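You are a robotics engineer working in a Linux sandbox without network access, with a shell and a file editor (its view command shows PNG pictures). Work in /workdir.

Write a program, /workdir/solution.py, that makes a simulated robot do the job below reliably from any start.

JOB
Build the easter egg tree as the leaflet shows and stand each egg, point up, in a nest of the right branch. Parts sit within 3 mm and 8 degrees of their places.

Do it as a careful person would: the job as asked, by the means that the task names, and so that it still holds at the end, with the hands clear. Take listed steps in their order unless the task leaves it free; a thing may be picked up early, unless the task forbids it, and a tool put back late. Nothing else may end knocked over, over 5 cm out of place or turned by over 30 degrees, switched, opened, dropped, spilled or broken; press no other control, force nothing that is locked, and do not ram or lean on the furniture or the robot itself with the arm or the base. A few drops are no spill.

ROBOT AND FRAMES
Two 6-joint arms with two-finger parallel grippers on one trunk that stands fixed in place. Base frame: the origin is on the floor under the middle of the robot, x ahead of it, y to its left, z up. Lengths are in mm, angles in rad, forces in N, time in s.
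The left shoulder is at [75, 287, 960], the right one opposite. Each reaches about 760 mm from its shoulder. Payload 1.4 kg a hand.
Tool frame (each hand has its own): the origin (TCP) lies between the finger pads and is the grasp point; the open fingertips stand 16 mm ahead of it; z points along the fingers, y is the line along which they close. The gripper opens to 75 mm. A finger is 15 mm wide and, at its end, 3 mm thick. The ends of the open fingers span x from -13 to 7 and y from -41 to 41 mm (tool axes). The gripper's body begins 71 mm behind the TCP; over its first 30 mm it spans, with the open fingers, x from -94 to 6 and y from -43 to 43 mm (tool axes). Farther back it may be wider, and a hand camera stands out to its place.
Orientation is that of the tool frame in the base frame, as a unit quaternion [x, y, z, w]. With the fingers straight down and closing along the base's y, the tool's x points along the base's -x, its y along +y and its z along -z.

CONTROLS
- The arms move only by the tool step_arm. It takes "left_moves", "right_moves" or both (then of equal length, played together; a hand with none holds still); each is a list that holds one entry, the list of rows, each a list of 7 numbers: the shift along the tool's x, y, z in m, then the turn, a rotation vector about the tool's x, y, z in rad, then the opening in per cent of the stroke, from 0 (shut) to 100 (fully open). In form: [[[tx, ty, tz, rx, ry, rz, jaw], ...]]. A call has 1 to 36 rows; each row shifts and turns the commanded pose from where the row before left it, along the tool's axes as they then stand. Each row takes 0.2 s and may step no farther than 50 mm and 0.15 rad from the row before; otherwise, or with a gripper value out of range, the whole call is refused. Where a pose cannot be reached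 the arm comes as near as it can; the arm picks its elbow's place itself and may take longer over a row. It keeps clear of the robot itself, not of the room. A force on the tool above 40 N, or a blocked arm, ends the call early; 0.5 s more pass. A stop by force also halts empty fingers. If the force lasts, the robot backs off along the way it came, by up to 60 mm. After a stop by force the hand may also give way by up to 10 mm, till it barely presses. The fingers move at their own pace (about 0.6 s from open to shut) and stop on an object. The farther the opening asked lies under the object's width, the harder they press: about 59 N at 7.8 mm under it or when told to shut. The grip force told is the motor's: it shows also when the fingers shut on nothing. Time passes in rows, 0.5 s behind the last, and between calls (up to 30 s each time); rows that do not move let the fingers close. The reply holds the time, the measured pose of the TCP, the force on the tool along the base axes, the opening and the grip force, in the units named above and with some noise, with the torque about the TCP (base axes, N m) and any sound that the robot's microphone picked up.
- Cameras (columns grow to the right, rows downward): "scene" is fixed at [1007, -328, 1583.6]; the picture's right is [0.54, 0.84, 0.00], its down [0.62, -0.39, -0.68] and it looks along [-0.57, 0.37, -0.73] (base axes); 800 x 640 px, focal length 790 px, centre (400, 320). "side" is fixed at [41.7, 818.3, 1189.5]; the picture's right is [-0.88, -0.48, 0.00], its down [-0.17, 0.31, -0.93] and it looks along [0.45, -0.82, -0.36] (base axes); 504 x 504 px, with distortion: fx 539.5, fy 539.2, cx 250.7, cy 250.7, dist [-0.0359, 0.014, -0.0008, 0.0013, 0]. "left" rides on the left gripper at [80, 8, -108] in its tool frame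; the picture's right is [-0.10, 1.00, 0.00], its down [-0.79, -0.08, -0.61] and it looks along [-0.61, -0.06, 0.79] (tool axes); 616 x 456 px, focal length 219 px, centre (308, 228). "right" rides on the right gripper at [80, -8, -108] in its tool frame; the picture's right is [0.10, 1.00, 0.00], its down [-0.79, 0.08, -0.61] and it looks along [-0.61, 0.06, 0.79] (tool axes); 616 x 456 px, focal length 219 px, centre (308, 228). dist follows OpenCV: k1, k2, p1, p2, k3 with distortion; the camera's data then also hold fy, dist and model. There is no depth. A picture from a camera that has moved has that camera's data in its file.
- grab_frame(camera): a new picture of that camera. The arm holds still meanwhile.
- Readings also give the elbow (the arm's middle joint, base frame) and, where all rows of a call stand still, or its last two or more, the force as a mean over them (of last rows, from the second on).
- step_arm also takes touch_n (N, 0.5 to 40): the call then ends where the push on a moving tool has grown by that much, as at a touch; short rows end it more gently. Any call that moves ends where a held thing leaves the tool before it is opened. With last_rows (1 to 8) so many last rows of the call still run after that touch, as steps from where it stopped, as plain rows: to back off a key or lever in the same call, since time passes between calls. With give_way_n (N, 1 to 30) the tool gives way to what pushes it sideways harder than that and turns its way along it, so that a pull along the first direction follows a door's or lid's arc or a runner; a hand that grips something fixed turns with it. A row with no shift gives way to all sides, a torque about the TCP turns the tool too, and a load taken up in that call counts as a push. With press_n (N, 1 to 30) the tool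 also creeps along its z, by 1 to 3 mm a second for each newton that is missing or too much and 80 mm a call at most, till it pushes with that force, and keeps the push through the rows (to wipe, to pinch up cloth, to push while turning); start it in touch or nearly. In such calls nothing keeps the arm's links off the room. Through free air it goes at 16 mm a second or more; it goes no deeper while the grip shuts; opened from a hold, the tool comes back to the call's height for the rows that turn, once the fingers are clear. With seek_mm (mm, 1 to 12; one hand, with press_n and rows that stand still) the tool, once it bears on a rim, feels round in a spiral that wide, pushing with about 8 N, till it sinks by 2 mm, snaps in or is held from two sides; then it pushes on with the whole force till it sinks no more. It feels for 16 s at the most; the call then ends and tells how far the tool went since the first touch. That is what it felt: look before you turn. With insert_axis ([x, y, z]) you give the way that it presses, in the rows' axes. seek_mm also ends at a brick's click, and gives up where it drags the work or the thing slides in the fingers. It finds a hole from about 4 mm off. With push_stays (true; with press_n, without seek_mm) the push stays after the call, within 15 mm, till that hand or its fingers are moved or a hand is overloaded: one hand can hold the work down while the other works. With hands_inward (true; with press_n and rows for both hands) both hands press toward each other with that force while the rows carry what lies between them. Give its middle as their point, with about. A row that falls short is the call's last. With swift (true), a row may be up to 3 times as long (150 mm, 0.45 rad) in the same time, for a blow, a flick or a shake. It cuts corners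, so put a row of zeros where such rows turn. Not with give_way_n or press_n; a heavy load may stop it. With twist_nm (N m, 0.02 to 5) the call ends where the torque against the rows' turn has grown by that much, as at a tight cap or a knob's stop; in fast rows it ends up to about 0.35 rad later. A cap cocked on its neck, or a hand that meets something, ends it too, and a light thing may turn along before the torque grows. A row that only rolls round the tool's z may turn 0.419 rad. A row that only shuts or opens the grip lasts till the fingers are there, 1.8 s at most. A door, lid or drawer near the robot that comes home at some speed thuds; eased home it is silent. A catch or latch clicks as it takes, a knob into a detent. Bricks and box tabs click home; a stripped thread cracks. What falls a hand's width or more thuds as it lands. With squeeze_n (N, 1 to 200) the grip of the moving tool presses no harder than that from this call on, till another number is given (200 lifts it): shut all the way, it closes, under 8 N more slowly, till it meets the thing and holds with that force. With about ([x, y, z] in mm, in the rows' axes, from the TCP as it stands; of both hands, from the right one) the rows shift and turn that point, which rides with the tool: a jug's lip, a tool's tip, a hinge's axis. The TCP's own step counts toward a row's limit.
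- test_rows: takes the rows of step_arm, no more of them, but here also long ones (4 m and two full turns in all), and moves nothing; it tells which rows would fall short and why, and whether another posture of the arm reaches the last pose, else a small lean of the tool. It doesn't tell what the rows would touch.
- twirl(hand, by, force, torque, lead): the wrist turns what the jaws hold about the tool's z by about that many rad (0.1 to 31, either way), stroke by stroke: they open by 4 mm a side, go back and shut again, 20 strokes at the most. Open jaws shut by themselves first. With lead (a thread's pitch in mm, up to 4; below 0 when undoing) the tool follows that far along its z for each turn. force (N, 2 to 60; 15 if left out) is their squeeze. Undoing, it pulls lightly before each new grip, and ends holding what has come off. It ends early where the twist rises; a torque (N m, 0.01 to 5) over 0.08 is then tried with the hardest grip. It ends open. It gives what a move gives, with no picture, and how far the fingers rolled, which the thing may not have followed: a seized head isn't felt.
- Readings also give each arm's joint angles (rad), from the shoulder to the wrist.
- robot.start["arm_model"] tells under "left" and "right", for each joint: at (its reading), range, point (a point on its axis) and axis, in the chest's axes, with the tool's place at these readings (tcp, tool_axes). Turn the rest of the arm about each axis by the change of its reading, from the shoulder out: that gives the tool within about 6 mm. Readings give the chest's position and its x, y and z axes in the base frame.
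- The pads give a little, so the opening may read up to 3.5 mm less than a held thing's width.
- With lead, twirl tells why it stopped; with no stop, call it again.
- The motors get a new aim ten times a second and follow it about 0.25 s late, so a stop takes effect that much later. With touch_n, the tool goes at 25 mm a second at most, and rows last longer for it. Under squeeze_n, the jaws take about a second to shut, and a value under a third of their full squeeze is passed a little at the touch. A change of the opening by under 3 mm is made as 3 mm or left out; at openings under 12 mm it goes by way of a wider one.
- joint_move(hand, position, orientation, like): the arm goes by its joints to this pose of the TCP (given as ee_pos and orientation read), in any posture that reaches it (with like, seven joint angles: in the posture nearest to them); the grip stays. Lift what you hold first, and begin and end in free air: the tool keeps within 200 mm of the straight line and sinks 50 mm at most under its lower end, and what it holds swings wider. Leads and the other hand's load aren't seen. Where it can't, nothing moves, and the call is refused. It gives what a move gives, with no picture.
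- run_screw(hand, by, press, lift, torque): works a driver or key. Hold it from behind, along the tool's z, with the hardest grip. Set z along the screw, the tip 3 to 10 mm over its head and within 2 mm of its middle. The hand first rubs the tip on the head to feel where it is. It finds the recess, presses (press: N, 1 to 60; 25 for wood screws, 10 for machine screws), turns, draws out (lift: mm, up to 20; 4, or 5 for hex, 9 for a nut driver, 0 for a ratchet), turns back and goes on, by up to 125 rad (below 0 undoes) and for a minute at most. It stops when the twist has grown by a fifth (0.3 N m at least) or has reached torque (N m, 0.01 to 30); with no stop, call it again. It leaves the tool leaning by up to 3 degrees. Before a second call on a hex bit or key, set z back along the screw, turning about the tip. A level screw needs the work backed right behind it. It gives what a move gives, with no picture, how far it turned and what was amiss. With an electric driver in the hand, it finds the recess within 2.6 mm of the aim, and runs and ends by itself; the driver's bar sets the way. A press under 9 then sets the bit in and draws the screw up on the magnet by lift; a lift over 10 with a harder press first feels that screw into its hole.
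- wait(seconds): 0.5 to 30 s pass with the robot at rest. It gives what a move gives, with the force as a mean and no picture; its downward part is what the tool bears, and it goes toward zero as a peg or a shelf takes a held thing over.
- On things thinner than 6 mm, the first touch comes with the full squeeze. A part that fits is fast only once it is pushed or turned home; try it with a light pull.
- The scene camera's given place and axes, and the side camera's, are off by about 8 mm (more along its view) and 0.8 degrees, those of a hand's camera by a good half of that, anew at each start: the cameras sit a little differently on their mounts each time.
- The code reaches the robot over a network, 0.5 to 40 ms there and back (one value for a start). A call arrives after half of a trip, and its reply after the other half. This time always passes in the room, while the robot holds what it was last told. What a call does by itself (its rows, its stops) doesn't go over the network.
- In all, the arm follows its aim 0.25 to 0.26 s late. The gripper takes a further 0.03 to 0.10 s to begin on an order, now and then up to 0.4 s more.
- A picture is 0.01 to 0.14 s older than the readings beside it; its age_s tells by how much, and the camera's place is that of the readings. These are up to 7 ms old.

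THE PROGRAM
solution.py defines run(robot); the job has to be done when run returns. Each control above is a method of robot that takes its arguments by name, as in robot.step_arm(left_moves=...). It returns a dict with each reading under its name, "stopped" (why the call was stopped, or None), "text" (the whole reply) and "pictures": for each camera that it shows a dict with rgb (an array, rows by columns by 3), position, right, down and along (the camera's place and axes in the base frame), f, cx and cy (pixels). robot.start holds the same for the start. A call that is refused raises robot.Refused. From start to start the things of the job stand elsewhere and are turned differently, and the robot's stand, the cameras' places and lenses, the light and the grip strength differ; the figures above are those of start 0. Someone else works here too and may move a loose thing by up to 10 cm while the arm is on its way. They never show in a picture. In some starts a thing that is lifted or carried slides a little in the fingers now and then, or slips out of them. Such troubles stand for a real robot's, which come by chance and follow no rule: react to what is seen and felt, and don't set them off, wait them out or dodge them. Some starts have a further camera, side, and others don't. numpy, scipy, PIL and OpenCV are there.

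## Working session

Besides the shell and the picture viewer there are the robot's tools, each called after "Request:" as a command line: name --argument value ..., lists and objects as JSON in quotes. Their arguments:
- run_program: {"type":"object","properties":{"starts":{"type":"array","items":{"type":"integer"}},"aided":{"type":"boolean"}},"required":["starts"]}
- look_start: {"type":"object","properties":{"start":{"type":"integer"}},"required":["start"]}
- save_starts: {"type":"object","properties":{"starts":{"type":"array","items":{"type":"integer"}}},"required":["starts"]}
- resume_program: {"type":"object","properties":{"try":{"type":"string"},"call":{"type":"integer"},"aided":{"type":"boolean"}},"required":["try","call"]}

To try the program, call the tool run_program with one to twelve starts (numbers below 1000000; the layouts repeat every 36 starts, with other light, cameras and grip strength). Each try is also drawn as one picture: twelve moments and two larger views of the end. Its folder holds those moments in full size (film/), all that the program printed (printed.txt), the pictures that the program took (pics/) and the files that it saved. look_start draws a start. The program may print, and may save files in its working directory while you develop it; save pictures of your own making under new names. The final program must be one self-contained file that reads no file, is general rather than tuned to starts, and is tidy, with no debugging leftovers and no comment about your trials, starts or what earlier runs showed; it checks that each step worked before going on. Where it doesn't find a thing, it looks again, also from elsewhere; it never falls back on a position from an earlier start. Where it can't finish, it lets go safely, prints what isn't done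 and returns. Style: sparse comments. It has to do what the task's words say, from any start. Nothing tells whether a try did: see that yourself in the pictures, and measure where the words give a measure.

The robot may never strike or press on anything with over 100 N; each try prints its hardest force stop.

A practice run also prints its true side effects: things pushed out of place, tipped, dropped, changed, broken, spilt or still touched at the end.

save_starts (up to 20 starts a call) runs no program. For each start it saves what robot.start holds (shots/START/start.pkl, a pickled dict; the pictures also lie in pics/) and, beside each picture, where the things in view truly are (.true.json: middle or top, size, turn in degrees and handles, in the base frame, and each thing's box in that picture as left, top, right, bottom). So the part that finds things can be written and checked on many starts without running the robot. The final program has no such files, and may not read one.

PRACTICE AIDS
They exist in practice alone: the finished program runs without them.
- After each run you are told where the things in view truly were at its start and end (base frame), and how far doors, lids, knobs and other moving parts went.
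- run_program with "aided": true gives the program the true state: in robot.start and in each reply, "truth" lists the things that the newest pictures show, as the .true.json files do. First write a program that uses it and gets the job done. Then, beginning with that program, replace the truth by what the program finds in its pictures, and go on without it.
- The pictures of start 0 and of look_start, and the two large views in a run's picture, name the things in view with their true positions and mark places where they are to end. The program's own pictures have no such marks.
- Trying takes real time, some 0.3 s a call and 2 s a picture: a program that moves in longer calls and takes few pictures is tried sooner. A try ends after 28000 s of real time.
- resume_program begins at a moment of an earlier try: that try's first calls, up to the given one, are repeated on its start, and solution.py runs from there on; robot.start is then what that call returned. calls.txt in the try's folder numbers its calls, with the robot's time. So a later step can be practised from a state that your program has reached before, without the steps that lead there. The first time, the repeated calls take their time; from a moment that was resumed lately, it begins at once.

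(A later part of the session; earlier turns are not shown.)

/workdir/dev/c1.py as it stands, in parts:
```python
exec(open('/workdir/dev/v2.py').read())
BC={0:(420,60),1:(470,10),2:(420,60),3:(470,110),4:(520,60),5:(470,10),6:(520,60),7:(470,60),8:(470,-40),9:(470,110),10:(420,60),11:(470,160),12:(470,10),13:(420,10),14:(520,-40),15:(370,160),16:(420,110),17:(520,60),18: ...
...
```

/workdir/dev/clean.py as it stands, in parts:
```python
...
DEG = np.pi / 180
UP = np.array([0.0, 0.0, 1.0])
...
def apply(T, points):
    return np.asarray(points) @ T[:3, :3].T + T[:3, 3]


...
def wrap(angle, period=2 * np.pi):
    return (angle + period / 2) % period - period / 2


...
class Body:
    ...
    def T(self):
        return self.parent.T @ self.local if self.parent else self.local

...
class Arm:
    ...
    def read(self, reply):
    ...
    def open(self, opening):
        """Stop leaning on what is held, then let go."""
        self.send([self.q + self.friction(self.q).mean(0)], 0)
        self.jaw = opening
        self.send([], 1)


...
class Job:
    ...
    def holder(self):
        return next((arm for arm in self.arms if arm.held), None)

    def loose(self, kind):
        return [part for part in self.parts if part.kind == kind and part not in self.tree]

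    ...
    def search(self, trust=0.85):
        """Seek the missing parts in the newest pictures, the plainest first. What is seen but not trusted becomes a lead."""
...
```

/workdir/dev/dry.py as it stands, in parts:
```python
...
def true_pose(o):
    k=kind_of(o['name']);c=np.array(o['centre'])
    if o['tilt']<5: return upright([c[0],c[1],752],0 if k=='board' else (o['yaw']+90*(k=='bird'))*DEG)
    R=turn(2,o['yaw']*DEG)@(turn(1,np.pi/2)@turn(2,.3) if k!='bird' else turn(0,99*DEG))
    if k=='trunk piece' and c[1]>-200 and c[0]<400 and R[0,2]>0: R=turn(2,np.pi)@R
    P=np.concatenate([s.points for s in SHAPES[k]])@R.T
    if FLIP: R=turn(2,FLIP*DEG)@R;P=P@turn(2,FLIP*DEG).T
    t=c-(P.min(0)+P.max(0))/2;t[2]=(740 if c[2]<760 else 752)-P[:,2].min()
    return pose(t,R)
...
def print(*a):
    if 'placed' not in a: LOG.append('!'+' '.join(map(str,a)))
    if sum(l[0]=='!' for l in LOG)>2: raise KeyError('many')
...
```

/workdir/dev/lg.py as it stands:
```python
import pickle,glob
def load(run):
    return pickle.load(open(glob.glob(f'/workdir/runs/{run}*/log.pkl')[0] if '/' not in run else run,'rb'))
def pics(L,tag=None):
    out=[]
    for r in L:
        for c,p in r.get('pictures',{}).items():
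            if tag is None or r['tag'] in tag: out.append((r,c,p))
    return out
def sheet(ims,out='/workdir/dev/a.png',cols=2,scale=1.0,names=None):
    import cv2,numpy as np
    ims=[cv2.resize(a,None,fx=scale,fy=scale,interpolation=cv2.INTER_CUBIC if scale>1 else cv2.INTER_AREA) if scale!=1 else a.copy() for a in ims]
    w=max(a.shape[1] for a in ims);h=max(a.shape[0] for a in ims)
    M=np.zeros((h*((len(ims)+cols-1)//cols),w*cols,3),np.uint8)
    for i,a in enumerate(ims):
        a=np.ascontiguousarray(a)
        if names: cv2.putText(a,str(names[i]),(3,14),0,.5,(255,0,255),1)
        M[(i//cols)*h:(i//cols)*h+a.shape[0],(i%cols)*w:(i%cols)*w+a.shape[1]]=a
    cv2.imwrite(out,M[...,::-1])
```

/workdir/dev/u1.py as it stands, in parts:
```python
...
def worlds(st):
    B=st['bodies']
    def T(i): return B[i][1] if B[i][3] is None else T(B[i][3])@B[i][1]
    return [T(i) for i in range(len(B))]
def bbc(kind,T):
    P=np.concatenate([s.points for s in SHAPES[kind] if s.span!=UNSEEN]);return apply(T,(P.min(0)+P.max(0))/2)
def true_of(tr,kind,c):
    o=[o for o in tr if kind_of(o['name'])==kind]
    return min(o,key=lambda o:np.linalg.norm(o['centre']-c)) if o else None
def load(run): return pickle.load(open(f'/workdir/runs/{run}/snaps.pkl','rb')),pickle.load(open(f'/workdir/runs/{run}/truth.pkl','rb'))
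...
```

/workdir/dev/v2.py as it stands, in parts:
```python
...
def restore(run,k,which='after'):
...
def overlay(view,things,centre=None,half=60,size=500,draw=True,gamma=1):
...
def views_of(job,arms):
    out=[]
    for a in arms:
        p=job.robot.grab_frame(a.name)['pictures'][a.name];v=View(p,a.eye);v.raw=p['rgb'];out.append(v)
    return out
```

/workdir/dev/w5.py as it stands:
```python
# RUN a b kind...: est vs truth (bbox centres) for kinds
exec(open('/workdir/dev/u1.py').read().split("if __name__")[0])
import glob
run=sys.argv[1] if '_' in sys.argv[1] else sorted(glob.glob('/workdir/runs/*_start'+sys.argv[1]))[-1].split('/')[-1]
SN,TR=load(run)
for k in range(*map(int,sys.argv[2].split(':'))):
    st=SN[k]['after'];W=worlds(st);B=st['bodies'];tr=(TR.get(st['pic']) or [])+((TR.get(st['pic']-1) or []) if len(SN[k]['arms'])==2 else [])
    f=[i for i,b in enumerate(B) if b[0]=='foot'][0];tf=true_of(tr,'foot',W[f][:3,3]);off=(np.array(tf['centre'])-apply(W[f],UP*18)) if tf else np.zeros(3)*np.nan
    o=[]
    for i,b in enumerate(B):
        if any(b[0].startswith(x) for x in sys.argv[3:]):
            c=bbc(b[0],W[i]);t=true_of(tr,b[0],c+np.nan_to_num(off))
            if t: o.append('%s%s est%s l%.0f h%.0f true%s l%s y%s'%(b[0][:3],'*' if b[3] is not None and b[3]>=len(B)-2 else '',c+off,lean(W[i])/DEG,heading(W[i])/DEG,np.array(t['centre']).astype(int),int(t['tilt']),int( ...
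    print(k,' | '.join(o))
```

View /workdir/dev/a.png

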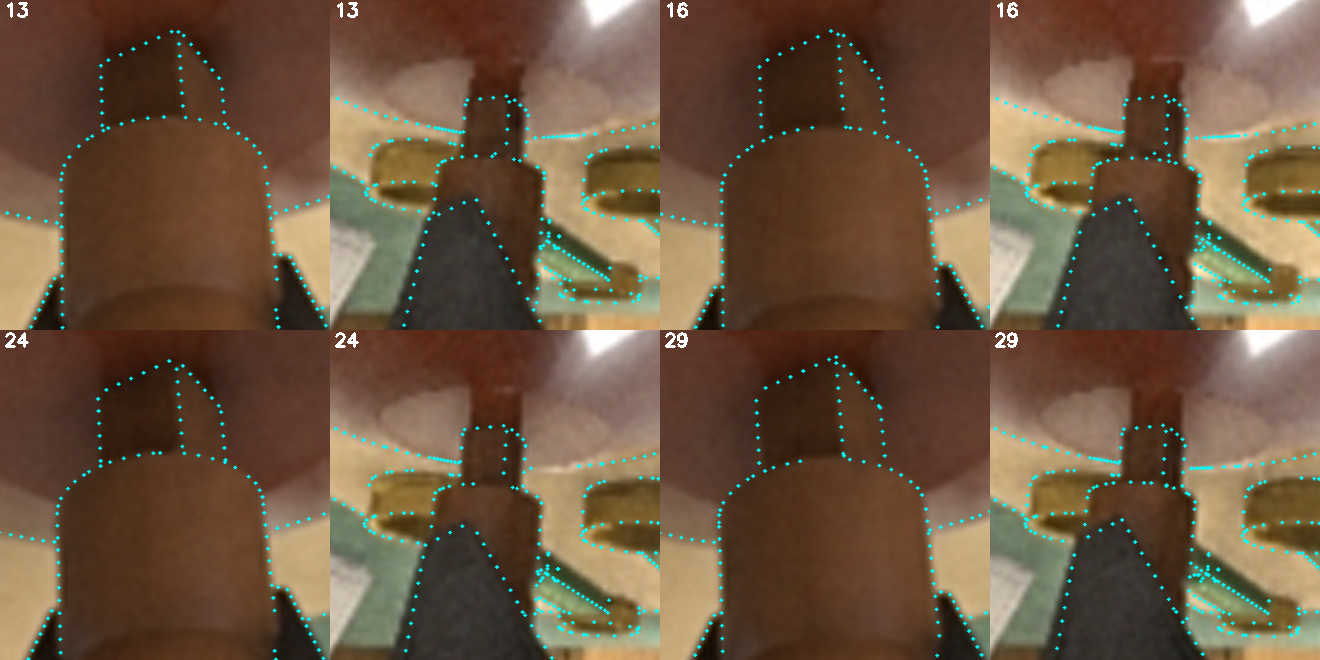

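```bash
cd /workdir; export OMP_NUM_THREADS=1; grep -n "spin" runs/017_start174/log.txt | head -14 | cut -c1-90; cat > dev/c3.py <<'E'
exec(open('/workdir/dev/v2.py').read())
run=sys.argv[1];ims=[]
for k in map(int,sys.argv[2:]):
    job,arms=restore(run,k);h=job.holder();p=h.held if h else min(job.loose('trunk piece'),key=lambda p:np.linalg.norm(p.T[:3,3]-arms[0].hand.T[:3,3]))
    for v in views_of(job,arms):
        for draw in (False,True):
            a=overlay(v,[t for t in job.things],apply(p.T,UP*45),36,260,draw=draw,gamma=.7);cv2.putText(a,str(k),(4,16),0,.6,(255,255,255),2);ims.append(a)
n=6
while len(ims)%n: ims.append(ims[0]*0)
cv2.imwrite('/workdir/dev/a.png',np.vstack([np.hstack(ims[i:i+n]) for i in range(0,len(ims),n)])[...,::-1])
E
python3 dev/c3.py 017_start174 5 7 8 9 13 35
```

```text
1:[4 6s]   spin trunk piece by 6.3 hd 4.0
2:[4 6s]   spin trunk piece by 0.0 hd -1.0
3:[4 6s]   spin trunk piece by 0.7 hd -89.0
20:[14 59s]   spin trunk piece by -0.4 hd -2.7
33:[25 76s]   spin trunk piece by -1.0 hd -3.5
190:[128 198s]   spin trunk piece by -18.0 hd -18.4
195:[131 201s]   spin trunk piece by 2.9 hd 1.3
348:[220 314s]   spin trunk piece by 5.5 hd -10.0
362:[229 332s]   spin trunk piece by 12.2 hd 10.9
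372:[238 349s]   spin trunk piece by 0.7 hd -0.7
459:[311 439s]   spin trunk piece by -0.5 hd -3.5
477:[327 464s]   spin trunk piece by 3.2 hd 2.1
568:[395 563s]   spin trunk piece by 1.3 hd -89.7
582:[409 592s]   spin trunk piece by 9.5 hd 98.5
```

View /workdir/dev/a.png

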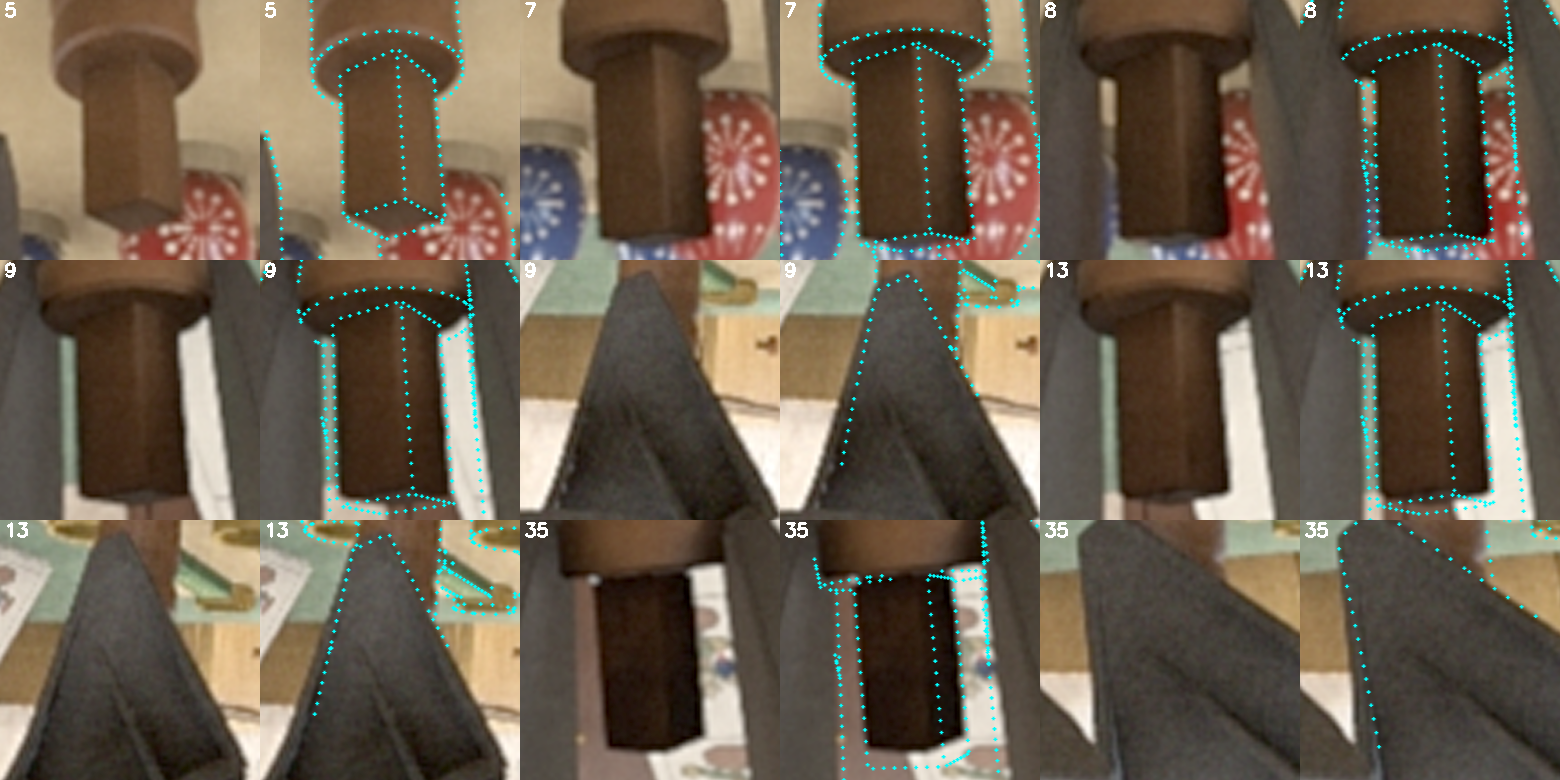

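```bash
cd /workdir; export OMP_NUM_THREADS=1; cat > dev/c4.py <<'E'
# dips: success against true relative yaw
exec(open('/workdir/dev/u1.py').read().split("if __name__")[0])
import re,glob
rows=[]
for r in sorted(glob.glob('/workdir/runs/%s_*'%sys.argv[1])):
    run=r.split('/')[-1]
    try: SN,TR=load(run)
    except Exception: continue
    L=open(r+'/log.txt').read().split('\n');k=None;pend=None
    for i,l in enumerate(L):
        m=re.search(r'look#(\d+)',l)
        if m: k=int(m.group(1))
        if ' dip ' in l:
            nxt=next(x for x in L[i+1:] if ' dip ' in x or 'PUT' in x or '>>' in x)
            ok='PUT' in nxt
            st=SN[k]['after'];W=worlds(st);B=st['bodies'];tr=(TR.get(st['pic']) or [])+(TR.get(st['pic']-1) or [])
            h=next((x['held'] for x in st['arms'] if x['held'] is not None),None)
            if h is None: continue
            t=true_of(tr,B[h][0],bbc(B[h][0],W[h]));own=[j for j in st['tree'] if B[j][0] in('trunk piece','foot')][-1]
            o=true_of(tr,B[own][0],bbc(B[own][0],W[own]))
            if not t or not o: continue
            miss=[x for x in L[i-3:i] if 'miss' in x][-1]
            rows.append((B[h][0].split()[-1]+'/'+B[own][0].split()[0],abs(wrap((t['yaw']-o['yaw'])*DEG,np.pi/2))/DEG,t['tilt'],ok,float(miss.split('miss')[1].split()[0])))
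for kind in sorted({r[0] for r in rows}):
    R=[r for r in rows if r[0]==kind]
    print(kind,' '.join('%d-%d: %d/%d'%(a,b,sum(r[3] for r in R if a-.5<=r[1]<b+.5),sum(1 for r in R if a-.5<=r[1]<b+.5)) for a,b in((0,1),(2,3),(4,5),(6,7),(8,10),(11,45))))
E
python3 dev/c4.py '01[3-7]'; grep -nE "plan|dip|>>|spin|PUT" runs/017_start186/log.txt | sed -n 4,22p | cut -c1-130;python3 dev/w5.py 017_start186 7:55 trunk | sed 's/tru est[^|]*|//g; s/| tru est.*//' | cut -c1-90 | awk 'NR%4==1'
```

```text
15:[10 52s] plan 0.9s trunk piece [411.  -15.4 752. ] lean 0.1 hd -27.3 cost 1.4 left to peg [534.9  60.5 778. ] tilt -20 rough 0
20:[14 60s]   spin trunk piece by 1.1 hd -27.6
31:[23 74s]   spin trunk piece by -0.5 hd -0.5
51:[37 93s]   dip l moved [-0.4  0.9 -3.5] F [ 1.2 -0.2  0.6]
100:[70 131s]   dip l moved [ 0.1  0.  -2.4] F [ 1.6 -0.3  1.6]
151:[104 170s]   dip l moved [-0.4 -0.3 -2.7] F [ 1.  -0.3  0.8]
199:[136 210s]   dip l moved [-1.1 -0.6 -3.6] F [ 1.6 -0.1  2.6]
236:[160 240s]   dip l moved [-1.6  0.5 -6.1] F [-3.1  2.   0.9]
274:[184 272s]   dip l moved [ 0.4  0.6 -0.4] F [0.8 0.9 0.4]
283:[190 279s] >> the trunk piece does not go on to the peg
288:[195 283s]   spin trunk piece by 2.6 hd 4.0
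308:[210 300s]   dip l moved [-1.4  0.7 -5.4] F [ 1.8 -0.8  0.2]
325:[227 312s] PUT trunk piece on peg [-0.1 -0.2  0.3] lean 0.2 hd 1.0 holds True | tree leans []
326:[227 312s] plan 0.2s long branch [609.6 288.2 752.2] lean 0.2 hd 91.2 cost -6.6 left to trunk piece [534.3  61.4 811.6] tilt -
379:[268 379s]   dip l moved [-0.2  0.9 -1.8] F [-3.6  0.9 -1. ]
392:[279 388s] PUT long branch on trunk piece [-0.3 -0.5 -0.2] lean 0.4 hd -0.1 holds True | tree leans [0.]
393:[279 388s] plan 0.7s trunk piece [ 438.5 -129.5  752.1] lean 0.1 hd 0.0 cost 1.7 left to trunk piece [534.8  61.5 823.7] tilt 
397:[283 405s]   spin trunk piece by 0.2 hd 2.5
416:[298 428s]   spin trunk piece by 2.0 hd 4.5
7   tru est[ 444.3 -129.8  786. ] l0 h2 true[ 440 -127  783] l0 y-90
11 tru* est[540.6  59.7 830.1] l0 h2 true[540  60 826] l0 y4 |  tru est[ 444.  -130.   786
15 tru* est[542.1  59.2 833.4] l0 h2 true[542  59 829] l0 y4 |  tru est[ 443.9 -130.2  786
19 tru* est[540.1  60.2 829.2] l0 h2 true[540  60 825] l0 y4 |  tru est[ 443.9 -130.3  786
23 tru* est[540.7  58.5 832.7] l0 h4 true[541  58 829] l0 y6 |  tru est[ 443.9 -130.5  786
27 tru* est[541.   61.7 831. ] l0 h4 true[541  62 827] l0 y6 |  tru est[ 443.8 -130.3  786
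31 tru* est[539.8  58.1 829.7] l0 h-2 true[540  58 826] l1 y0 |  tru est[ 443.7 -130.6  78
35 tru* est[541.1  59.1 837. ] l1 h-1 true[542  59 834] l0 y1 |  tru est[ 443.6 -130.6  78
39 tru* est[542.6  58.2 833.4] l0 h-1 true[543  58 829] l0 y0 |  tru est[ 443.7 -130.7  78
43 tru* est[539.4  60.7 827.9] l0 h4 true[539  61 824] l1 y6 |  tru est[ 443.8 -130.6  786
47 tru* est[540.3  61.4 836.1] l0 h2 true[539  63 833] l1 y1 |  tru est[ 443.8 -130.5  786
51 tru* est[539.   61.1 820.2] l1 h1 true[539  61 816] l2 y0 |  tru est[ 443.8 -130.7  786Traceback (most recent call last):
  File "/workdir/dev/c4.py", line 14, in <module>
    nxt=next(x for x in L[i+1:] if ' dip ' in x or 'PUT' in x or '>>' in x)
StopIteration
```

```bash
cd /workdir; ls; wc -l src/*.py; cp -r src src_v7; cat build.sh
```

```text
__pycache__
build.sh
dev
pics
runs
shots
solution.py
src
src_v1
src_v2
src_v3
src_v4
src_v5
src_v6
start0
    84 src/a_geom.py
   200 src/b_shapes.py
   587 src/c_vision.py
   264 src/d_arm.py
   186 src/e_plan.py
   858 src/f_job.py
  2179 total
#!/bin/bash
cd /workdir
cat src/a_geom.py src/b_shapes.py src/c_vision.py src/d_arm.py src/e_plan.py src/f_job.py > dev/clean.py
if [ "$1" = final ]; then cp dev/clean.py solution.py; else cat dev/clean.py dev/hooks.py $1 > solution.py; fi
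python3 -m py_compile solution.py && wc -l dev/clean.py
```

```bash
cd /workdir; cat src/f_job.py
```

```text
# ---------------------------------------------------------------- the job

STACK = ['trunk piece', 'long branch', 'trunk piece', 'middle branch', 'trunk piece', 'short branch', 'bird']
PARTS = ['foot', *REACH, *EGGS, *EGGS, 'trunk piece', 'trunk piece', 'trunk piece', 'bird']
SYMMETRY = {'trunk piece': 4, 'bird': 1, **dict.fromkeys(REACH, 2)}
HOVER, SLACK, ROUGH, ASKEW = 32, 10, 11, 4.5


def middle(part):
    return apply(part.T, skin(part.kind)[0].mean(0))


class Site:
    """Where a part is to sit: a pose on a base, which the part enters from `depth` above, in any of `ways` turns."""

    def __init__(self, base, local, depth, ways, supports):
        self.base, self.local, self.depth, self.ways, self.supports = base, local, depth, ways, supports
        self.lift, self.play = (depth + 14, 1.5) if base.kind in REACH else (max(depth + 22, 38), 0.8)

    def level(self, way=0, up=0):
        return self.base.levelled() @ self.local @ upright(UP * up, way * 2 * np.pi / self.ways)

    def at(self, way=0, up=0):
        """The part's pose: plumb, but where the site is while the tree leans."""
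        return shifted(self.level(way, up), ((self.base.T - self.base.levelled()) @ self.local)[:3, 3])

    def offset(self, part):
        return inv(self.base.T @ self.local) @ part.T

    def near(self, part):
        centre = skin(part.kind)[0].mean(0)
        return np.linalg.norm(apply(self.offset(part), centre) - centre) < 22

    def holds(self, part, lenience=1.0):
        """A part is straight once it is down on its peg; an egg either stands on its flat end or lies well over."""
        off = self.offset(part)
        return (np.linalg.norm(apply(off, UP * 20) - UP * 20) < 5 * lenience and lean(off) < 11 * DEG
                and abs(wrap(heading(off), 2 * np.pi / self.ways)) < 7 * DEG * lenience)

    def seat(self, part):
        """Take a part to sit as its peg or its nest allows."""
        off = self.offset(part)
        T = self.base.T @ self.local @ upright((*np.clip(off[:2, 3] * 0.7, -self.play, self.play), 0), heading(off))
        part.put(T, (0.5, 0.5, 0.15, 0.2, 0.2, 1.5), self.supports[-1])
        self.place = part.local[:3, 3]


class Job:
    def __init__(self, robot):
        self.robot, self.arms = robot, [Arm(robot, 'left'), Arm(robot, 'right')]
        self.arms[0].mate, self.arms[1].mate = self.arms[::-1]
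        self.board = Thing('board', upright((450, 0, BOARD_LEVEL)), (0.1, 0.1, 0.01, 0.001, 0.001, 0.01))
        self.furnish()
        self.overseer = Body(camera(robot.start['pictures']['scene']), (10, 10, 10, 1, 1, 1))
        self.parts, self.tree, self.sites, self.rings, self.leads, self.views, self.seen = [], [], {}, [], [], [], {}
        self.steadier = self.latest = None

    def furnish(self):
        """The table, the leaflet's stand behind the board, the robot's own platform and the layer that loose parts lie in."""
        self.table = fixture(box((-230, 600), (-900, 900), (-60, -12)), self.board)
        self.apron = fixture(box((-185, 185), (-410, 410), (-14, -12)), self.board, 'table')
        self.leaflet = fixture(slab([(195, -12), (330, 255), (600, 255), (600, -12)], 450), self.board)
        self.platform = fixture(box((-300, 188), (-418, 418), (808, 884)), None)
        self.layer = fixture(box((-230, 200), (-550, 550), (0, 58)), self.board)

    @property
    def things(self):
        return [self.board, self.apron, self.platform] + self.parts + [thing for arm in self.arms for thing in (arm.hand, arm.forearm)]

    @property
    def free_arms(self):
        return [arm for arm in self.arms if arm is not self.steadier]

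    @property
    def stack(self):
        """The parts that are threaded on the foot's peg and on each other, from the bottom up."""
        return [part for part in self.tree[2:] if part.kind not in EGGS]

    def holder(self):
        return next((arm for arm in self.arms if arm.held), None)

    def loose(self, kind):
        return [part for part in self.parts if part.kind == kind and part not in self.tree]

    def missing(self):
        return list((Counter(PARTS) - Counter(part.kind for part in self.parts)).elements())

    def forget(self, part):
        """Give up a part's place as known; it is the first where the part will be sought."""
        self.parts.remove(part)
        self.tree = [other for other in self.tree if other is not part]
        self.leads.append(part)
        part.put(part.T if part.parent in self.tree else shifted(part.T, UP * (BOARD_LEVEL + 20 - middle(part)[2])), np.ones(6))
        for arm in self.arms:
            arm.held = None if arm.held is part else arm.held

    # Looking

    def sight(self, arms, unsteady):
        """Take pictures and keep those whose camera can be fitted to the steady things. Returns their arms."""
        steady = [self.board, self.apron] + [part for part in self.parts if part not in unsteady + [arm.held for arm in self.arms]]
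        self.views, self.seen = [], {}
        for arm, view in [(arm, arm.snap()) for arm in arms]:
            arm.tone = view.balance(self.things, arm.tone)
            if view.locate(self.things, steady) > -0.25:
                arm.allow()
                self.views.append(view)
            else:
                arm.predict()
        return [arm for arm in arms if arm.eye in [view.eye for view in self.views]]

    def settle(self):
        """With every branch in balance and no hand on it, the tree stands straight."""
        if not self.steadier and all(len(self.nests([kind], self.tree)) == len(self.nests([kind], self.parts)) != 1 for kind in REACH):
            for part in self.stack:
                part.straighten(0.25)

    def look(self, arms):
        """Fit the cameras, the hands and the parts to new pictures. Returns the share of each outline that is borne out."""
        tipping = self.stack if len(self.stack) == len(STACK) else []
        arms = self.sight(arms, riders(self.parts, tipping[0]) if tipping else [])
        if not arms:
            return Counter()
        for part in self.parts:
            tips, turns = 0.8 * (part in tipping), 0.3 * (part.kind not in EGGS and part not in self.tree[:2])
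            part.loosen((0.2, 0.2, 0, tips, tips, turns))
            if part in self.tree[2:]:
                site = self.sites[part]
                part.tether(site.place, (0.6 * site.play, 0.6 * site.play, 0.2 + 0.6 * tips))
        self.settle()
        self.board.loosen((0.3, 0.3, 0, 0, 0, 0.03))
        wanted = [self.board] + self.parts + [arm.hand for arm in arms]
        self.seen = refine(self.views, self.things, [arm.eye for arm in arms] + wanted, (7, 4, 2.5, 1.5), wanted)
        for branch in tipping[1::2]:
            if self.seen[branch][0] > 40 and self.seen[branch][1] < 0.6:
                fit_tipping(self.views, self.things, branch)
                self.seen = refine(self.views, self.things, riders(self.parts, tipping[0]), (4, 2.5, 1.5), self.parts)
        for arm in arms:
            arm.learn()
        return Counter({thing: share for thing, (_, share) in self.seen.items()})

    def spots(self):
        """Points on the board and on the table round it where a part may rest."""
        cells = np.mgrid[-200:201:4, -560:561:4].reshape(2, -1).T
        spots = apply(self.board.T, np.c_[cells, np.where((abs(cells) < (150, 370)).all(1), 0, -12)])
        return spots[spots[:, 0] > 205]

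    def seats(self, kind):
        """The sites on the tree where a lost part of this kind may have come to rest."""
        due, site = self.next_step() if self.tree else (None, None)
        return self.nests(REACH, self.parts) if kind in EGGS else [site] * (kind == due)

    def footing(self, part):
        return apply(inv(self.board.T), part.T[:3, 3]) * (1, 1, 0)

    def ringed(self, egg):
        return any(np.linalg.norm(ring - self.footing(egg)) < 20 for ring in self.rings)

    def add(self, part):
        for site in self.seats(part.kind):
            if site.near(part):
                part.put(part.T, (2, 2, 2, 5, 5, 10), site.supports[-1])
        self.parts.append(part)
        if part.kind in EGGS and lean(part.T) < 0.5 and len(self.stack) < len(STACK) and not self.ringed(part):
            self.rings.append(self.footing(part))
        if part.kind == 'foot':
            part.put(upright(part.T[:3, 3], heading(self.board.T)), (3, 3, 0.1, 0.1, 0.1, 0.1))
            self.tree = [part, Thing('peg', part.T, (0.3, 0.3, 0.1, 0.1, 0.1, 1.5), part)]
            self.parts.append(self.tree[1])
        refine(self.views, self.things, [view.eye for view in self.views] + self.parts, (5, 3, 1.5))
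        if part.kind == 'trunk piece':
            fit_spin(self.views, self.things, part)

    def search(self, trust=0.85):
        """Seek the missing parts in the newest pictures, the plainest first. What is seen but not trusted becomes a lead."""
        while self.views and self.missing():
            fits = [find(self.views, self.things, kind, self.spots(), [site.at() for site in self.seats(kind)])
                    for kind in dict.fromkeys(self.missing())]
            fits, count = sorted(filter(None, fits), key=lambda fit: -fit.trust), len(self.parts)
            for fit in fits:
                if fit.trust > max(trust, fits[0].trust - 0.3) and Room(self.parts[count:]).gap(part_balls(fit.thing.kind, fit.T)) > -6:
                    self.add(fit.thing)
            if len(self.parts) == count:
                self.leads += [fit.thing for fit in fits if all(np.linalg.norm(middle(lead) - middle(fit.thing)) > 30 for lead in self.leads)]
                break
        self.leads = [lead for lead in self.leads if lead.kind in self.missing()]

    def review(self, trust=0.85):
        """Give up the parts that the newest pictures do not bear out, and seek them there."""
        fixed = self.tree[:2] + self.stack[:len(STACK) - 1] + [arm.held for arm in self.arms] + self.tree[-1:] * bool(self.steadier)
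        for part, (count, share) in self.seen.items():
            if part in self.parts and part not in fixed:
                if part.kind in EGGS and part.parent and count > 25 and share < 0.7:
                    share = self.check_egg(part)
                blurred = count > 35 and share < (0.3 if part.kind == 'bird' else 0.4) and not part.parent
                if blurred or share < 0.6 and likeness(self.views, self.things, part).wrong > 0.4:
                    self.forget(part)
        self.search(trust)

    def check_egg(self, egg):
        """See whether an egg stands upright; one that has toppled counts as loose. Returns the share borne out."""
        if egg.parent:
            seats = [site.base.T @ site.local for site in self.nests([egg.parent.kind], [])]
            share = fit_tilt(self.views, self.things, egg, min(seats, key=lambda T: np.linalg.norm((T - egg.T)[:3, 3]))).share
        else:
            share = fit_lying(self.views, self.things, egg).share
        self.seen[egg] = self.seen[egg][0], share
        if egg in self.tree and self.sites[egg].holds(egg):
            self.sites[egg].seat(egg)
        elif egg in self.tree:
            self.tree.remove(egg)
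        return share

    def overlook(self):
        """A picture of the whole table, with its camera fitted to the things."""
        view = View(self.robot.grab_frame(camera='scene')['pictures']['scene'], self.overseer)
        self.overseer.loosen((10, 10, 10, 1, 1, 1))
        tone = view.balance(self.things)
        view.locate(self.things, [self.board, self.apron] + self.parts)
        view.balance(self.things, tone)
        self.views, self.seen = [view], {}

    def anchor(self, arm, view):
        """Fit a camera, and its hand, while only the board is known: pixels of neither board nor table do not count."""
        arm.eye.loosen((15, 15, 0, 0, 0, 2))
        arm.tone = view.balance(self.things)
        view.verdict *= view.odds.argmax(0) < 2
        merit = view.locate(self.things, [self.board, self.apron], np.inf, (0, 1, 2, 0.3) * 4)
        arm.tone = view.balance(self.things, arm.tone)
        refine([view], self.things, [arm.hand], (16, 10, 5, 2), [arm.hand])
        return merit

    def survey(self):
        self.board.local = find_board(View(self.robot.start['pictures']['scene'], self.overseer), BOARD_LEVEL)
        for arm in self.arms:
            arm.follow([arm.home])
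        self.views = [arm.snap() for arm in self.arms]
        told = np.array([arm.eye.T[:3, 3] for arm in self.arms])
        for arm, view in zip(self.arms, self.views):
            self.anchor(arm, view)
        # Lay the scene where both cameras are nearest to their readings.
        seen = np.array([arm.eye.T[:3, 3] for arm in self.arms])
        yaw = np.angle(complex(*(told[0] - told[1])[:2]) / complex(*(seen[0] - seen[1])[:2]))
        shift = upright(told.mean(0) * (1, 1, 0), yaw) @ pose(-seen.mean(0) * (1, 1, 0))
        for body in [self.board, self.overseer] + [arm.eye for arm in self.arms]:
            body.local = shift @ body.local
        self.search()
        for arm in self.arms:
            arm.eye.loosen((2, 2, 2, 0.3, 0.3, 0.3))
            arm.learn()
        for body in [self.board] + self.parts:
            body.loosen((1.5, 1.5, 0, 0, 0, 0) * np.array(body.parent is None))
        for y in (225, -250):
            self.examine(apply(self.board.T, (0, y, 20)), lambda ray: abs(ray[1]) + 0.2)

    def examine(self, target, worth, trust=0.85):
        """Look at a place from near by, with the arm on its side if it can, and seek the missing parts there."""
        for arm in sorted(self.free_arms, key=lambda arm: np.linalg.norm(arm.foot[:3, 3] - target)):
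            if self.watch(arm, target, worth):
                self.look([arm])
                return self.review(trust)

    def study(self, egg):
        """Look at an egg that is not upright with both cameras: to one, its blunt end may pass for its point."""
        arms = [arm for arm in self.free_arms if self.watch(arm, middle(egg), lambda ray: 1.1 - abs(ray @ egg.T[:3, 2]))]
        egg.loosen((2, 2, 0, 0, 0, 5))
        self.look(arms)
        if self.views:
            self.check_egg(egg)
        self.review()

    def seek(self, kinds):
        """Follow the leads, and look at one place after another until no part of these kinds is missing."""
        tour, followed = list(product((0, 1), [(0, -280), (0, 0), (0, 280), (-120, -120), (-120, 120), (0, -440), (0, 440)])), []
        overlooked = False
        while tour:
            repeats = [sum(np.linalg.norm(middle(lead) - place) < 40 for place in followed) for lead in self.leads]
            if min(repeats, default=3) < 3:
                lead = self.leads.pop(np.argmin(repeats))
                across = lead.T[:3, 1] if lead.kind == 'bird' else turn(2, min(repeats) * 2.1) @ (0.3, 0, -1)
                followed.append(middle(lead))
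                self.examine(middle(lead), lambda ray: abs(ray @ across) ** 2, 0.8 - 0.13 * min(repeats))
            elif set(kinds) & set(self.missing()):
< truncated lines 286-542 >
            for attempt in range(14):
                arm.hit(self.tool_for(arm, shifted(tip(), 3.5 * self.entry_miss(arm, tip())[2])), UP * 9)
                if self.entry_miss(arm, tip())[0] < 0.7 + 0.04 * attempt or attempt % 5 == 4:
                    self.track(arms, 0.2)
                    if self.entry_miss(arm, tip())[0] < 0.55 + 0.04 * attempt:
                        break
            miss, height, _, lever = self.entry_miss(arm, tip())
            if miss < 2.5:
                arm.dip((height + 5) / lever)
                for _ in range(2):
                    if self.entry_miss(arm, tip())[1] > -3:
                        arm.line(self.tool_for(arm, shifted(tip(), -7 * UP)), 5)
                if self.entry_miss(arm, tip())[1] < -3:
                    self.track(arms, 1)
                    if self.entry_miss(arm, tip())[1] < -2:
                        return
            arm.line(self.tool_for(arm, shifted(tip(), 10 * UP)))
            self.track(arms, 1)
        raise Mishap(f'the {arm.held.kind} does not go on to the peg')

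    def lower(self, arms, site, way):
        """Take the held part down its peg or to the board."""
        arm = arms[0]
        for extra in (0.5, -0.5, -2):
            arm.line(self.tool_for(arm, site.level(way, extra)), 8)
            self.track(arms, 0.7)
            if (arm.held.T - site.at(way))[2, 3] < (4.5 if site.base is self.board and arm.held.kind not in EGGS else 2):
                return

    def nestle(self, arms, site, way):
        """Bring the held egg to the middle of the nest's floor, with the branch level. A nest that sinks is touched already."""
        arm, egg, spare = arms[0], arms[0].held, 0

        def raised():
            return (site.at(way) - site.level(way))[2, 3]

        def aim(goal, tries):
            for _ in range(tries):
                arm.hit(self.tool_for(arm, goal), UP * 8)
                if (abs(egg.T - goal)[:3, 3] < (1, 1, 1.8)).all():
                    break

        arm.line(self.tool_for(arm, site.at(way, site.depth)))
        self.track(arms, 0.3)
        aim(site.at(way, 5), 3)
        for attempt in range(8):
            goal = site.level(way, spare) if raised() > 2 or raised() < -2.5 else site.at(way, spare)
            aim(goal, 3)
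            if np.linalg.norm((egg.T - goal)[:3, 3]) > 12:
                break
            self.track(arms, 0.5)
            off = (egg.T - site.at(way))[:3, 3]
            if raised() < -3.5 - 0.5 * attempt:
                spare = np.clip(off[2] - 0.5, 0, 3)
            elif np.linalg.norm(off[:2]) < 1.3 + 0.2 * attempt and off[2] < 1.5 + 0.2 * attempt + spare:
                return
        raise Mishap(f'the {egg.kind} does not go down into the nest')

    def easiest_way(self, arm, part, site, hold, width):
        rate = self.rater(part, site.supports)
        return min((rate(arm, site.at(way) @ hold, round(width + SLACK), site.lift, -3), way) for way in range(site.ways))

    def way_into(self, arm, site):
        cost, way = self.easiest_way(arm, arm.held, site, inv(arm.held.T) @ arm.hand.T, arm.opening)
        return way if np.isfinite(cost) else None

    def bring(self, arm, site):
        """Carry the held part to above the site, with the other arm's camera looking across. Returns the turn and the arms."""
        arms = [arm]
        for _ in range(3):
            way = self.way_into(arm, site)
            if way is None:
                raise Mishap(f'the {arm.held.kind} is held awkwardly')
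            tool = self.tool_for(arm, site.at(way))
            self.travel(arm, shifted(tool, UP * site.lift))
            if site.base is not self.board and len(arms) == 1:
                arms += self.helpers(arm, tool, site.at(way, site.depth)[:3, 3])
            self.track(arms, 1.5)
            if arm.held.kind == 'trunk piece' and self.views:
                fit_spin(self.views, self.things, arm.held)
            self.search()
            if any(site.near(part) for part in self.parts if part.kind in EGGS and part is not arm.held):
                raise Mishap('an egg is in the way')
            slid = twist(inv(tool) @ self.tool_for(arm, site.at(way)))
            if np.linalg.norm(slid[:3]) < 8 and np.linalg.norm(slid[3:]) < 8 * DEG:
                break
        return way, arms

    def put(self, arm, site):
        """Seat the held part in the site, let go and see how it sits."""
        part, (way, arms) = arm.held, self.bring(arm, site)
        try:
            if site.base.kind in PEGS:
                self.enter(arms, site, way)
            (self.nestle if site.depth and part.kind in EGGS else self.lower)(arms, site, way)
        except Mishap:
            arm.rise(site.lift)
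            raise
        if self.wants_steadying(site):
            self.steadier, arm.held = arm, None
            return part.put(part.T, (1, 1, 1, 2, 2, 3), site.base)
        arm.open(arm.opening + SLACK)
        goal, held, arm.held = site.at(way), part.T, None
        free = bool(site.depth) or lean(goal) > 0.8
        part.put(pose(np.r_[held[:2, 3], goal[2, 3]], (held if part.kind in EGGS else goal)[:3, :3]),
                 (1, 1, 1, 2, 2, 3) if free else (2, 2, 0.1, 0.1, 0.1, 5), site.supports[-1] if site.supports else None)
        arm.rise(site.lift)
        if site.base.kind in REACH:
            self.relieve()
        share = self.look(arms)[part]
        if self.views and part.kind in EGGS:
            self.check_egg(part)
        elif self.views and free and share < 0.5:
            self.seen[part] = self.seen[part][0], fit_widely(self.views, self.things, part, np.eye(3), (4, 4, 8, 8, 8, 5)).share
        self.review()

    def wants_steadying(self, site):
        """One egg alone tips one of the longer branches so far that it may topple; it is held until the other is in."""
        if site.base.kind not in ('long branch', 'middle branch'):
            return False
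        return any(not np.allclose(nest.local, site.local) for nest in self.nests([site.base.kind], self.parts))

    def relieve(self):
        """Let go of the egg that is held in its nest, if there is one."""
        arm = self.steadier
        if arm:
            arm.open(arm.opening + SLACK)
            self.steadier = None
            arm.rise(26)
            self.look([arm])

    def shed(self, arm):
        """The last resort: open the hand just above a free place, in whatever posture gets there."""
        hand, room = self.load(arm), Room([part for part in self.parts if part is not arm.held])
        for stand, tilt, swing in product(self.stands(arm.held, False, arm.held.T[:3, 3]), (-20, -50), range(0, 360, 45)):
            R = downward(swing * DEG, tilt * DEG)
            T = pose(stand.at()[:3, 3] + UP * (4 + (hand[:, 3] - hand[:, :3] @ R[2]).max()), R)
            q = arm.joints(T)
            if not stand.depth and strain(q) < 2 and room.gap(arm.balls(q, hand)) > 20:
                self.travel(arm, T)
                arm.open(STROKE)
                self.forget(arm.held)
                return arm.rise(50)
        raise Mishap(f'there is no place to put the {arm.held.kind} down')

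    def set_down(self, arm):
        """Put the held part on the board: upright if the hold allows it, else as it comes."""
        here = arm.held.T[:3, 3]
        for stand in self.stands(arm.held, False, here) + self.stands(arm.held, True, here):
            if self.way_into(arm, stand) is not None:
                return self.put(arm, stand)
        self.shed(arm)

    def retry(self, arm, site, failures):
        """Go on with a part that is still in the hand after so many failures."""
        if failures > 3:
            return self.shed(arm)
        self.track([arm], 1.5)
        if failures == 1 and self.way_into(arm, site) is not None:
            return self.put(arm, site)
        self.set_down(arm)

    def choose(self, parts, site):
        """A part and its next move. The arm far from the eggs takes the first of a pair, so that the other is free to fetch."""
        def best(arms):
            for part in parts:
                move = self.plan(part, site, arms)
                if move.cost < 25 or move.cost < np.inf and len(arms) == 2:
                    return part, move

        choice = best([self.far_arm(parts)]) if self.wants_steadying(site) else best(self.free_arms) if self.steadier else None
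        if not choice:
            self.relieve()
        return choice or best(self.arms)

    def far_arm(self, parts):
        return max(self.arms, key=lambda arm: sum(np.linalg.norm((part.T - arm.foot)[:3, 3]) for part in parts))

    def advance(self, kind, site, attempt):
        """Make one move toward having a part of this kind in the site."""
        if attempt > 4:
            self.relieve()
        if kind == 'bird' and attempt == 0:
            for bird in self.loose(kind):
                self.forget(bird)
        self.seek([] if self.loose(kind) else [kind])
        self.settle()
        for egg in self.loose(kind) if kind in EGGS else ():
            if lean(egg.T) > 9 * DEG and egg in self.parts:
                self.study(egg)
        parts = [part for part in self.loose(kind) if site.near(part)] or self.loose(kind)
        if not parts:
            raise Mishap(f'the {kind} is not to be found')
        if site.holds(parts[0], 1 + 0.1 * attempt):
            return
        # A part on its way goes first, then what is near the foot: the branches will hang over it.
        parts.sort(key=lambda part: np.linalg.norm((part.T - self.tree[0].T)[:2, 3]) * (part is not self.latest))
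        choice = self.choose(parts, site)
        if not choice:
            self.forget(parts[0])
            raise Mishap(f'no hold takes the {kind} to its place')
        self.latest, move = choice
        self.pick(self.latest, move, site, (0.4 if kind == 'bird' else 0.55) - 0.03 * attempt)
        self.put(move.arm, move.site)

    def fill(self, kind, site):
        failures = 0
        for attempt in range(16):
            failures = failures + 1 if self.holder() else 0
            try:
                self.retry(self.holder(), site, failures) if failures else self.advance(kind, site, attempt)
            except Mishap as trouble:
                print(trouble)
            arm = self.holder()
            if arm and arm.opening < 8:
                self.forget(arm.held)
            for part in self.loose(kind):
                if not self.holder() and site.holds(part, 1 + 0.1 * attempt):
                    site.seat(part)
                    self.tree.append(part)
                    self.sites[part] = site
                    return
        raise Mishap(f'the {kind} is not in its place')

    def next_step(self):
        """The kind of part that the leaflet asks for next and its site, or no kind when all are there."""
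        under = self.tree[:2] + self.stack
        if len(self.stack) < len(STACK):
            kind, owner = STACK[len(self.stack)], [part for part in under if part.kind in PEGS][-1]
            seat = PEGS[owner.kind][0] + BAR_TOP * (under[-1] is not owner)
            square = heading(inv(owner.T) @ self.board.T)
            yaw = square - wrap(square, np.pi / 2) + np.clip(wrap(square, np.pi / 2), -2.5 * DEG, 2.5 * DEG)
            yaw += np.pi / 2 * (kind in ('long branch', 'short branch'))
            return kind, Site(owner, upright(UP * seat, yaw), PEGS[owner.kind][1] - seat, SYMMETRY[kind], under[-2:])
        for kind, branch in EGGS.items():
            sites, fetcher = self.nests([branch], self.tree), self.far_arm(self.loose(kind)).mate
            if sites:
                return kind, max(sites, key=lambda site: np.linalg.norm((site.at() - fetcher.foot)[:3, 3]))
        return None, None

    def askew(self, part):
        return wrap(heading(inv(self.board.T) @ part.T), np.pi / 2)

    def square(self, branch):
        """Turn a branch back in line with the board: an open finger nudges one of its nests, a little at a time."""
        rate, reach, opening = self.rater(branch, []), REACH[branch.kind], 60
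        holds = [grasp for family in grasps(branch.kind, branch.T, 2) for grasp in family if grasp.rough]
        arm, grasp = min(product(self.arms, holds), key=lambda pair: rate(pair[0], branch.T @ pair[1].T, opening, HOVER))
        if rate(arm, branch.T @ grasp.T, opening, HOVER) > 25:
            return
        arm.jaw, play = opening, (opening - grasp.width) / 2 / abs(grasp.T[1, 1]) / reach
        self.travel(arm, shifted(branch.T @ grasp.T, UP * HOVER))
        for height in (HOVER, 12, 0):
            arm.line(shifted(branch.T @ grasp.T, UP * height))
            self.look([arm])
        for _ in range(6):
            nudge = -np.clip(self.askew(branch), -4 / reach, 4 / reach)
            arm.line(branch.T @ upright((0, 0, 0), nudge + np.sign(nudge) * play) @ grasp.T, 6)
            branch.local = branch.local @ upright((0, 0, 0), nudge / 2)
            for part in self.stack:
                part.loosen((0, 0, 0, 0, 0, 3 if part is branch else 1))
            self.look([arm])
            if self.askew(branch) * np.sign(nudge) > -1.5 * DEG:
                break
        arm.line(branch.T @ grasp.T)
        arm.rise(HOVER)
        self.look([arm])

    def inspect(self):
        """Look the tree over from both sides; an egg or the bird that does not sit right counts as loose again."""
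        self.relieve()
        arms = [arm for arm in self.arms if self.watch(arm, self.tree[0].T[:3, 3] + UP * 130, lambda ray: abs(ray[1]))]
        eggs = [part for part in self.tree if part.kind in EGGS]
        self.look(arms)
        for egg in eggs:
            if self.views and self.seen[egg][0] > 25:
                self.check_egg(egg)
        self.review()

    def build(self):
        self.survey()
        self.seek(PARTS)
        if not self.tree:
            raise Mishap('the foot is not to be found')
        squared = []
        for _ in range(28):
            if not self.next_step()[0]:
                self.inspect()
            crooked = [part for part in self.stack[1::2] if abs(self.askew(part)) > ASKEW * DEG and squared.count(part) < 2]
            if self.next_step()[0]:
                self.fill(*self.next_step())
            elif crooked:
                squared.append(crooked[0])
                self.square(crooked[0])
            else:
                return
        raise Mishap('not all parts stay in their places')

    def withdraw(self):
        for arm in self.arms:
            try:
                self.relieve()
                if arm.held:
                    self.set_down(arm)
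                arm.follow(self.way(arm, arm.park))
            except Mishap as trouble:
                print(trouble)


def run(robot):
    job = Job(robot)
    try:
        job.build()
    except Mishap as trouble:
        print(f'Not done: {trouble}. Not on the tree:', ', '.join((Counter(PARTS) - Counter(part.kind for part in job.tree)).elements()))
    job.withdraw()
```

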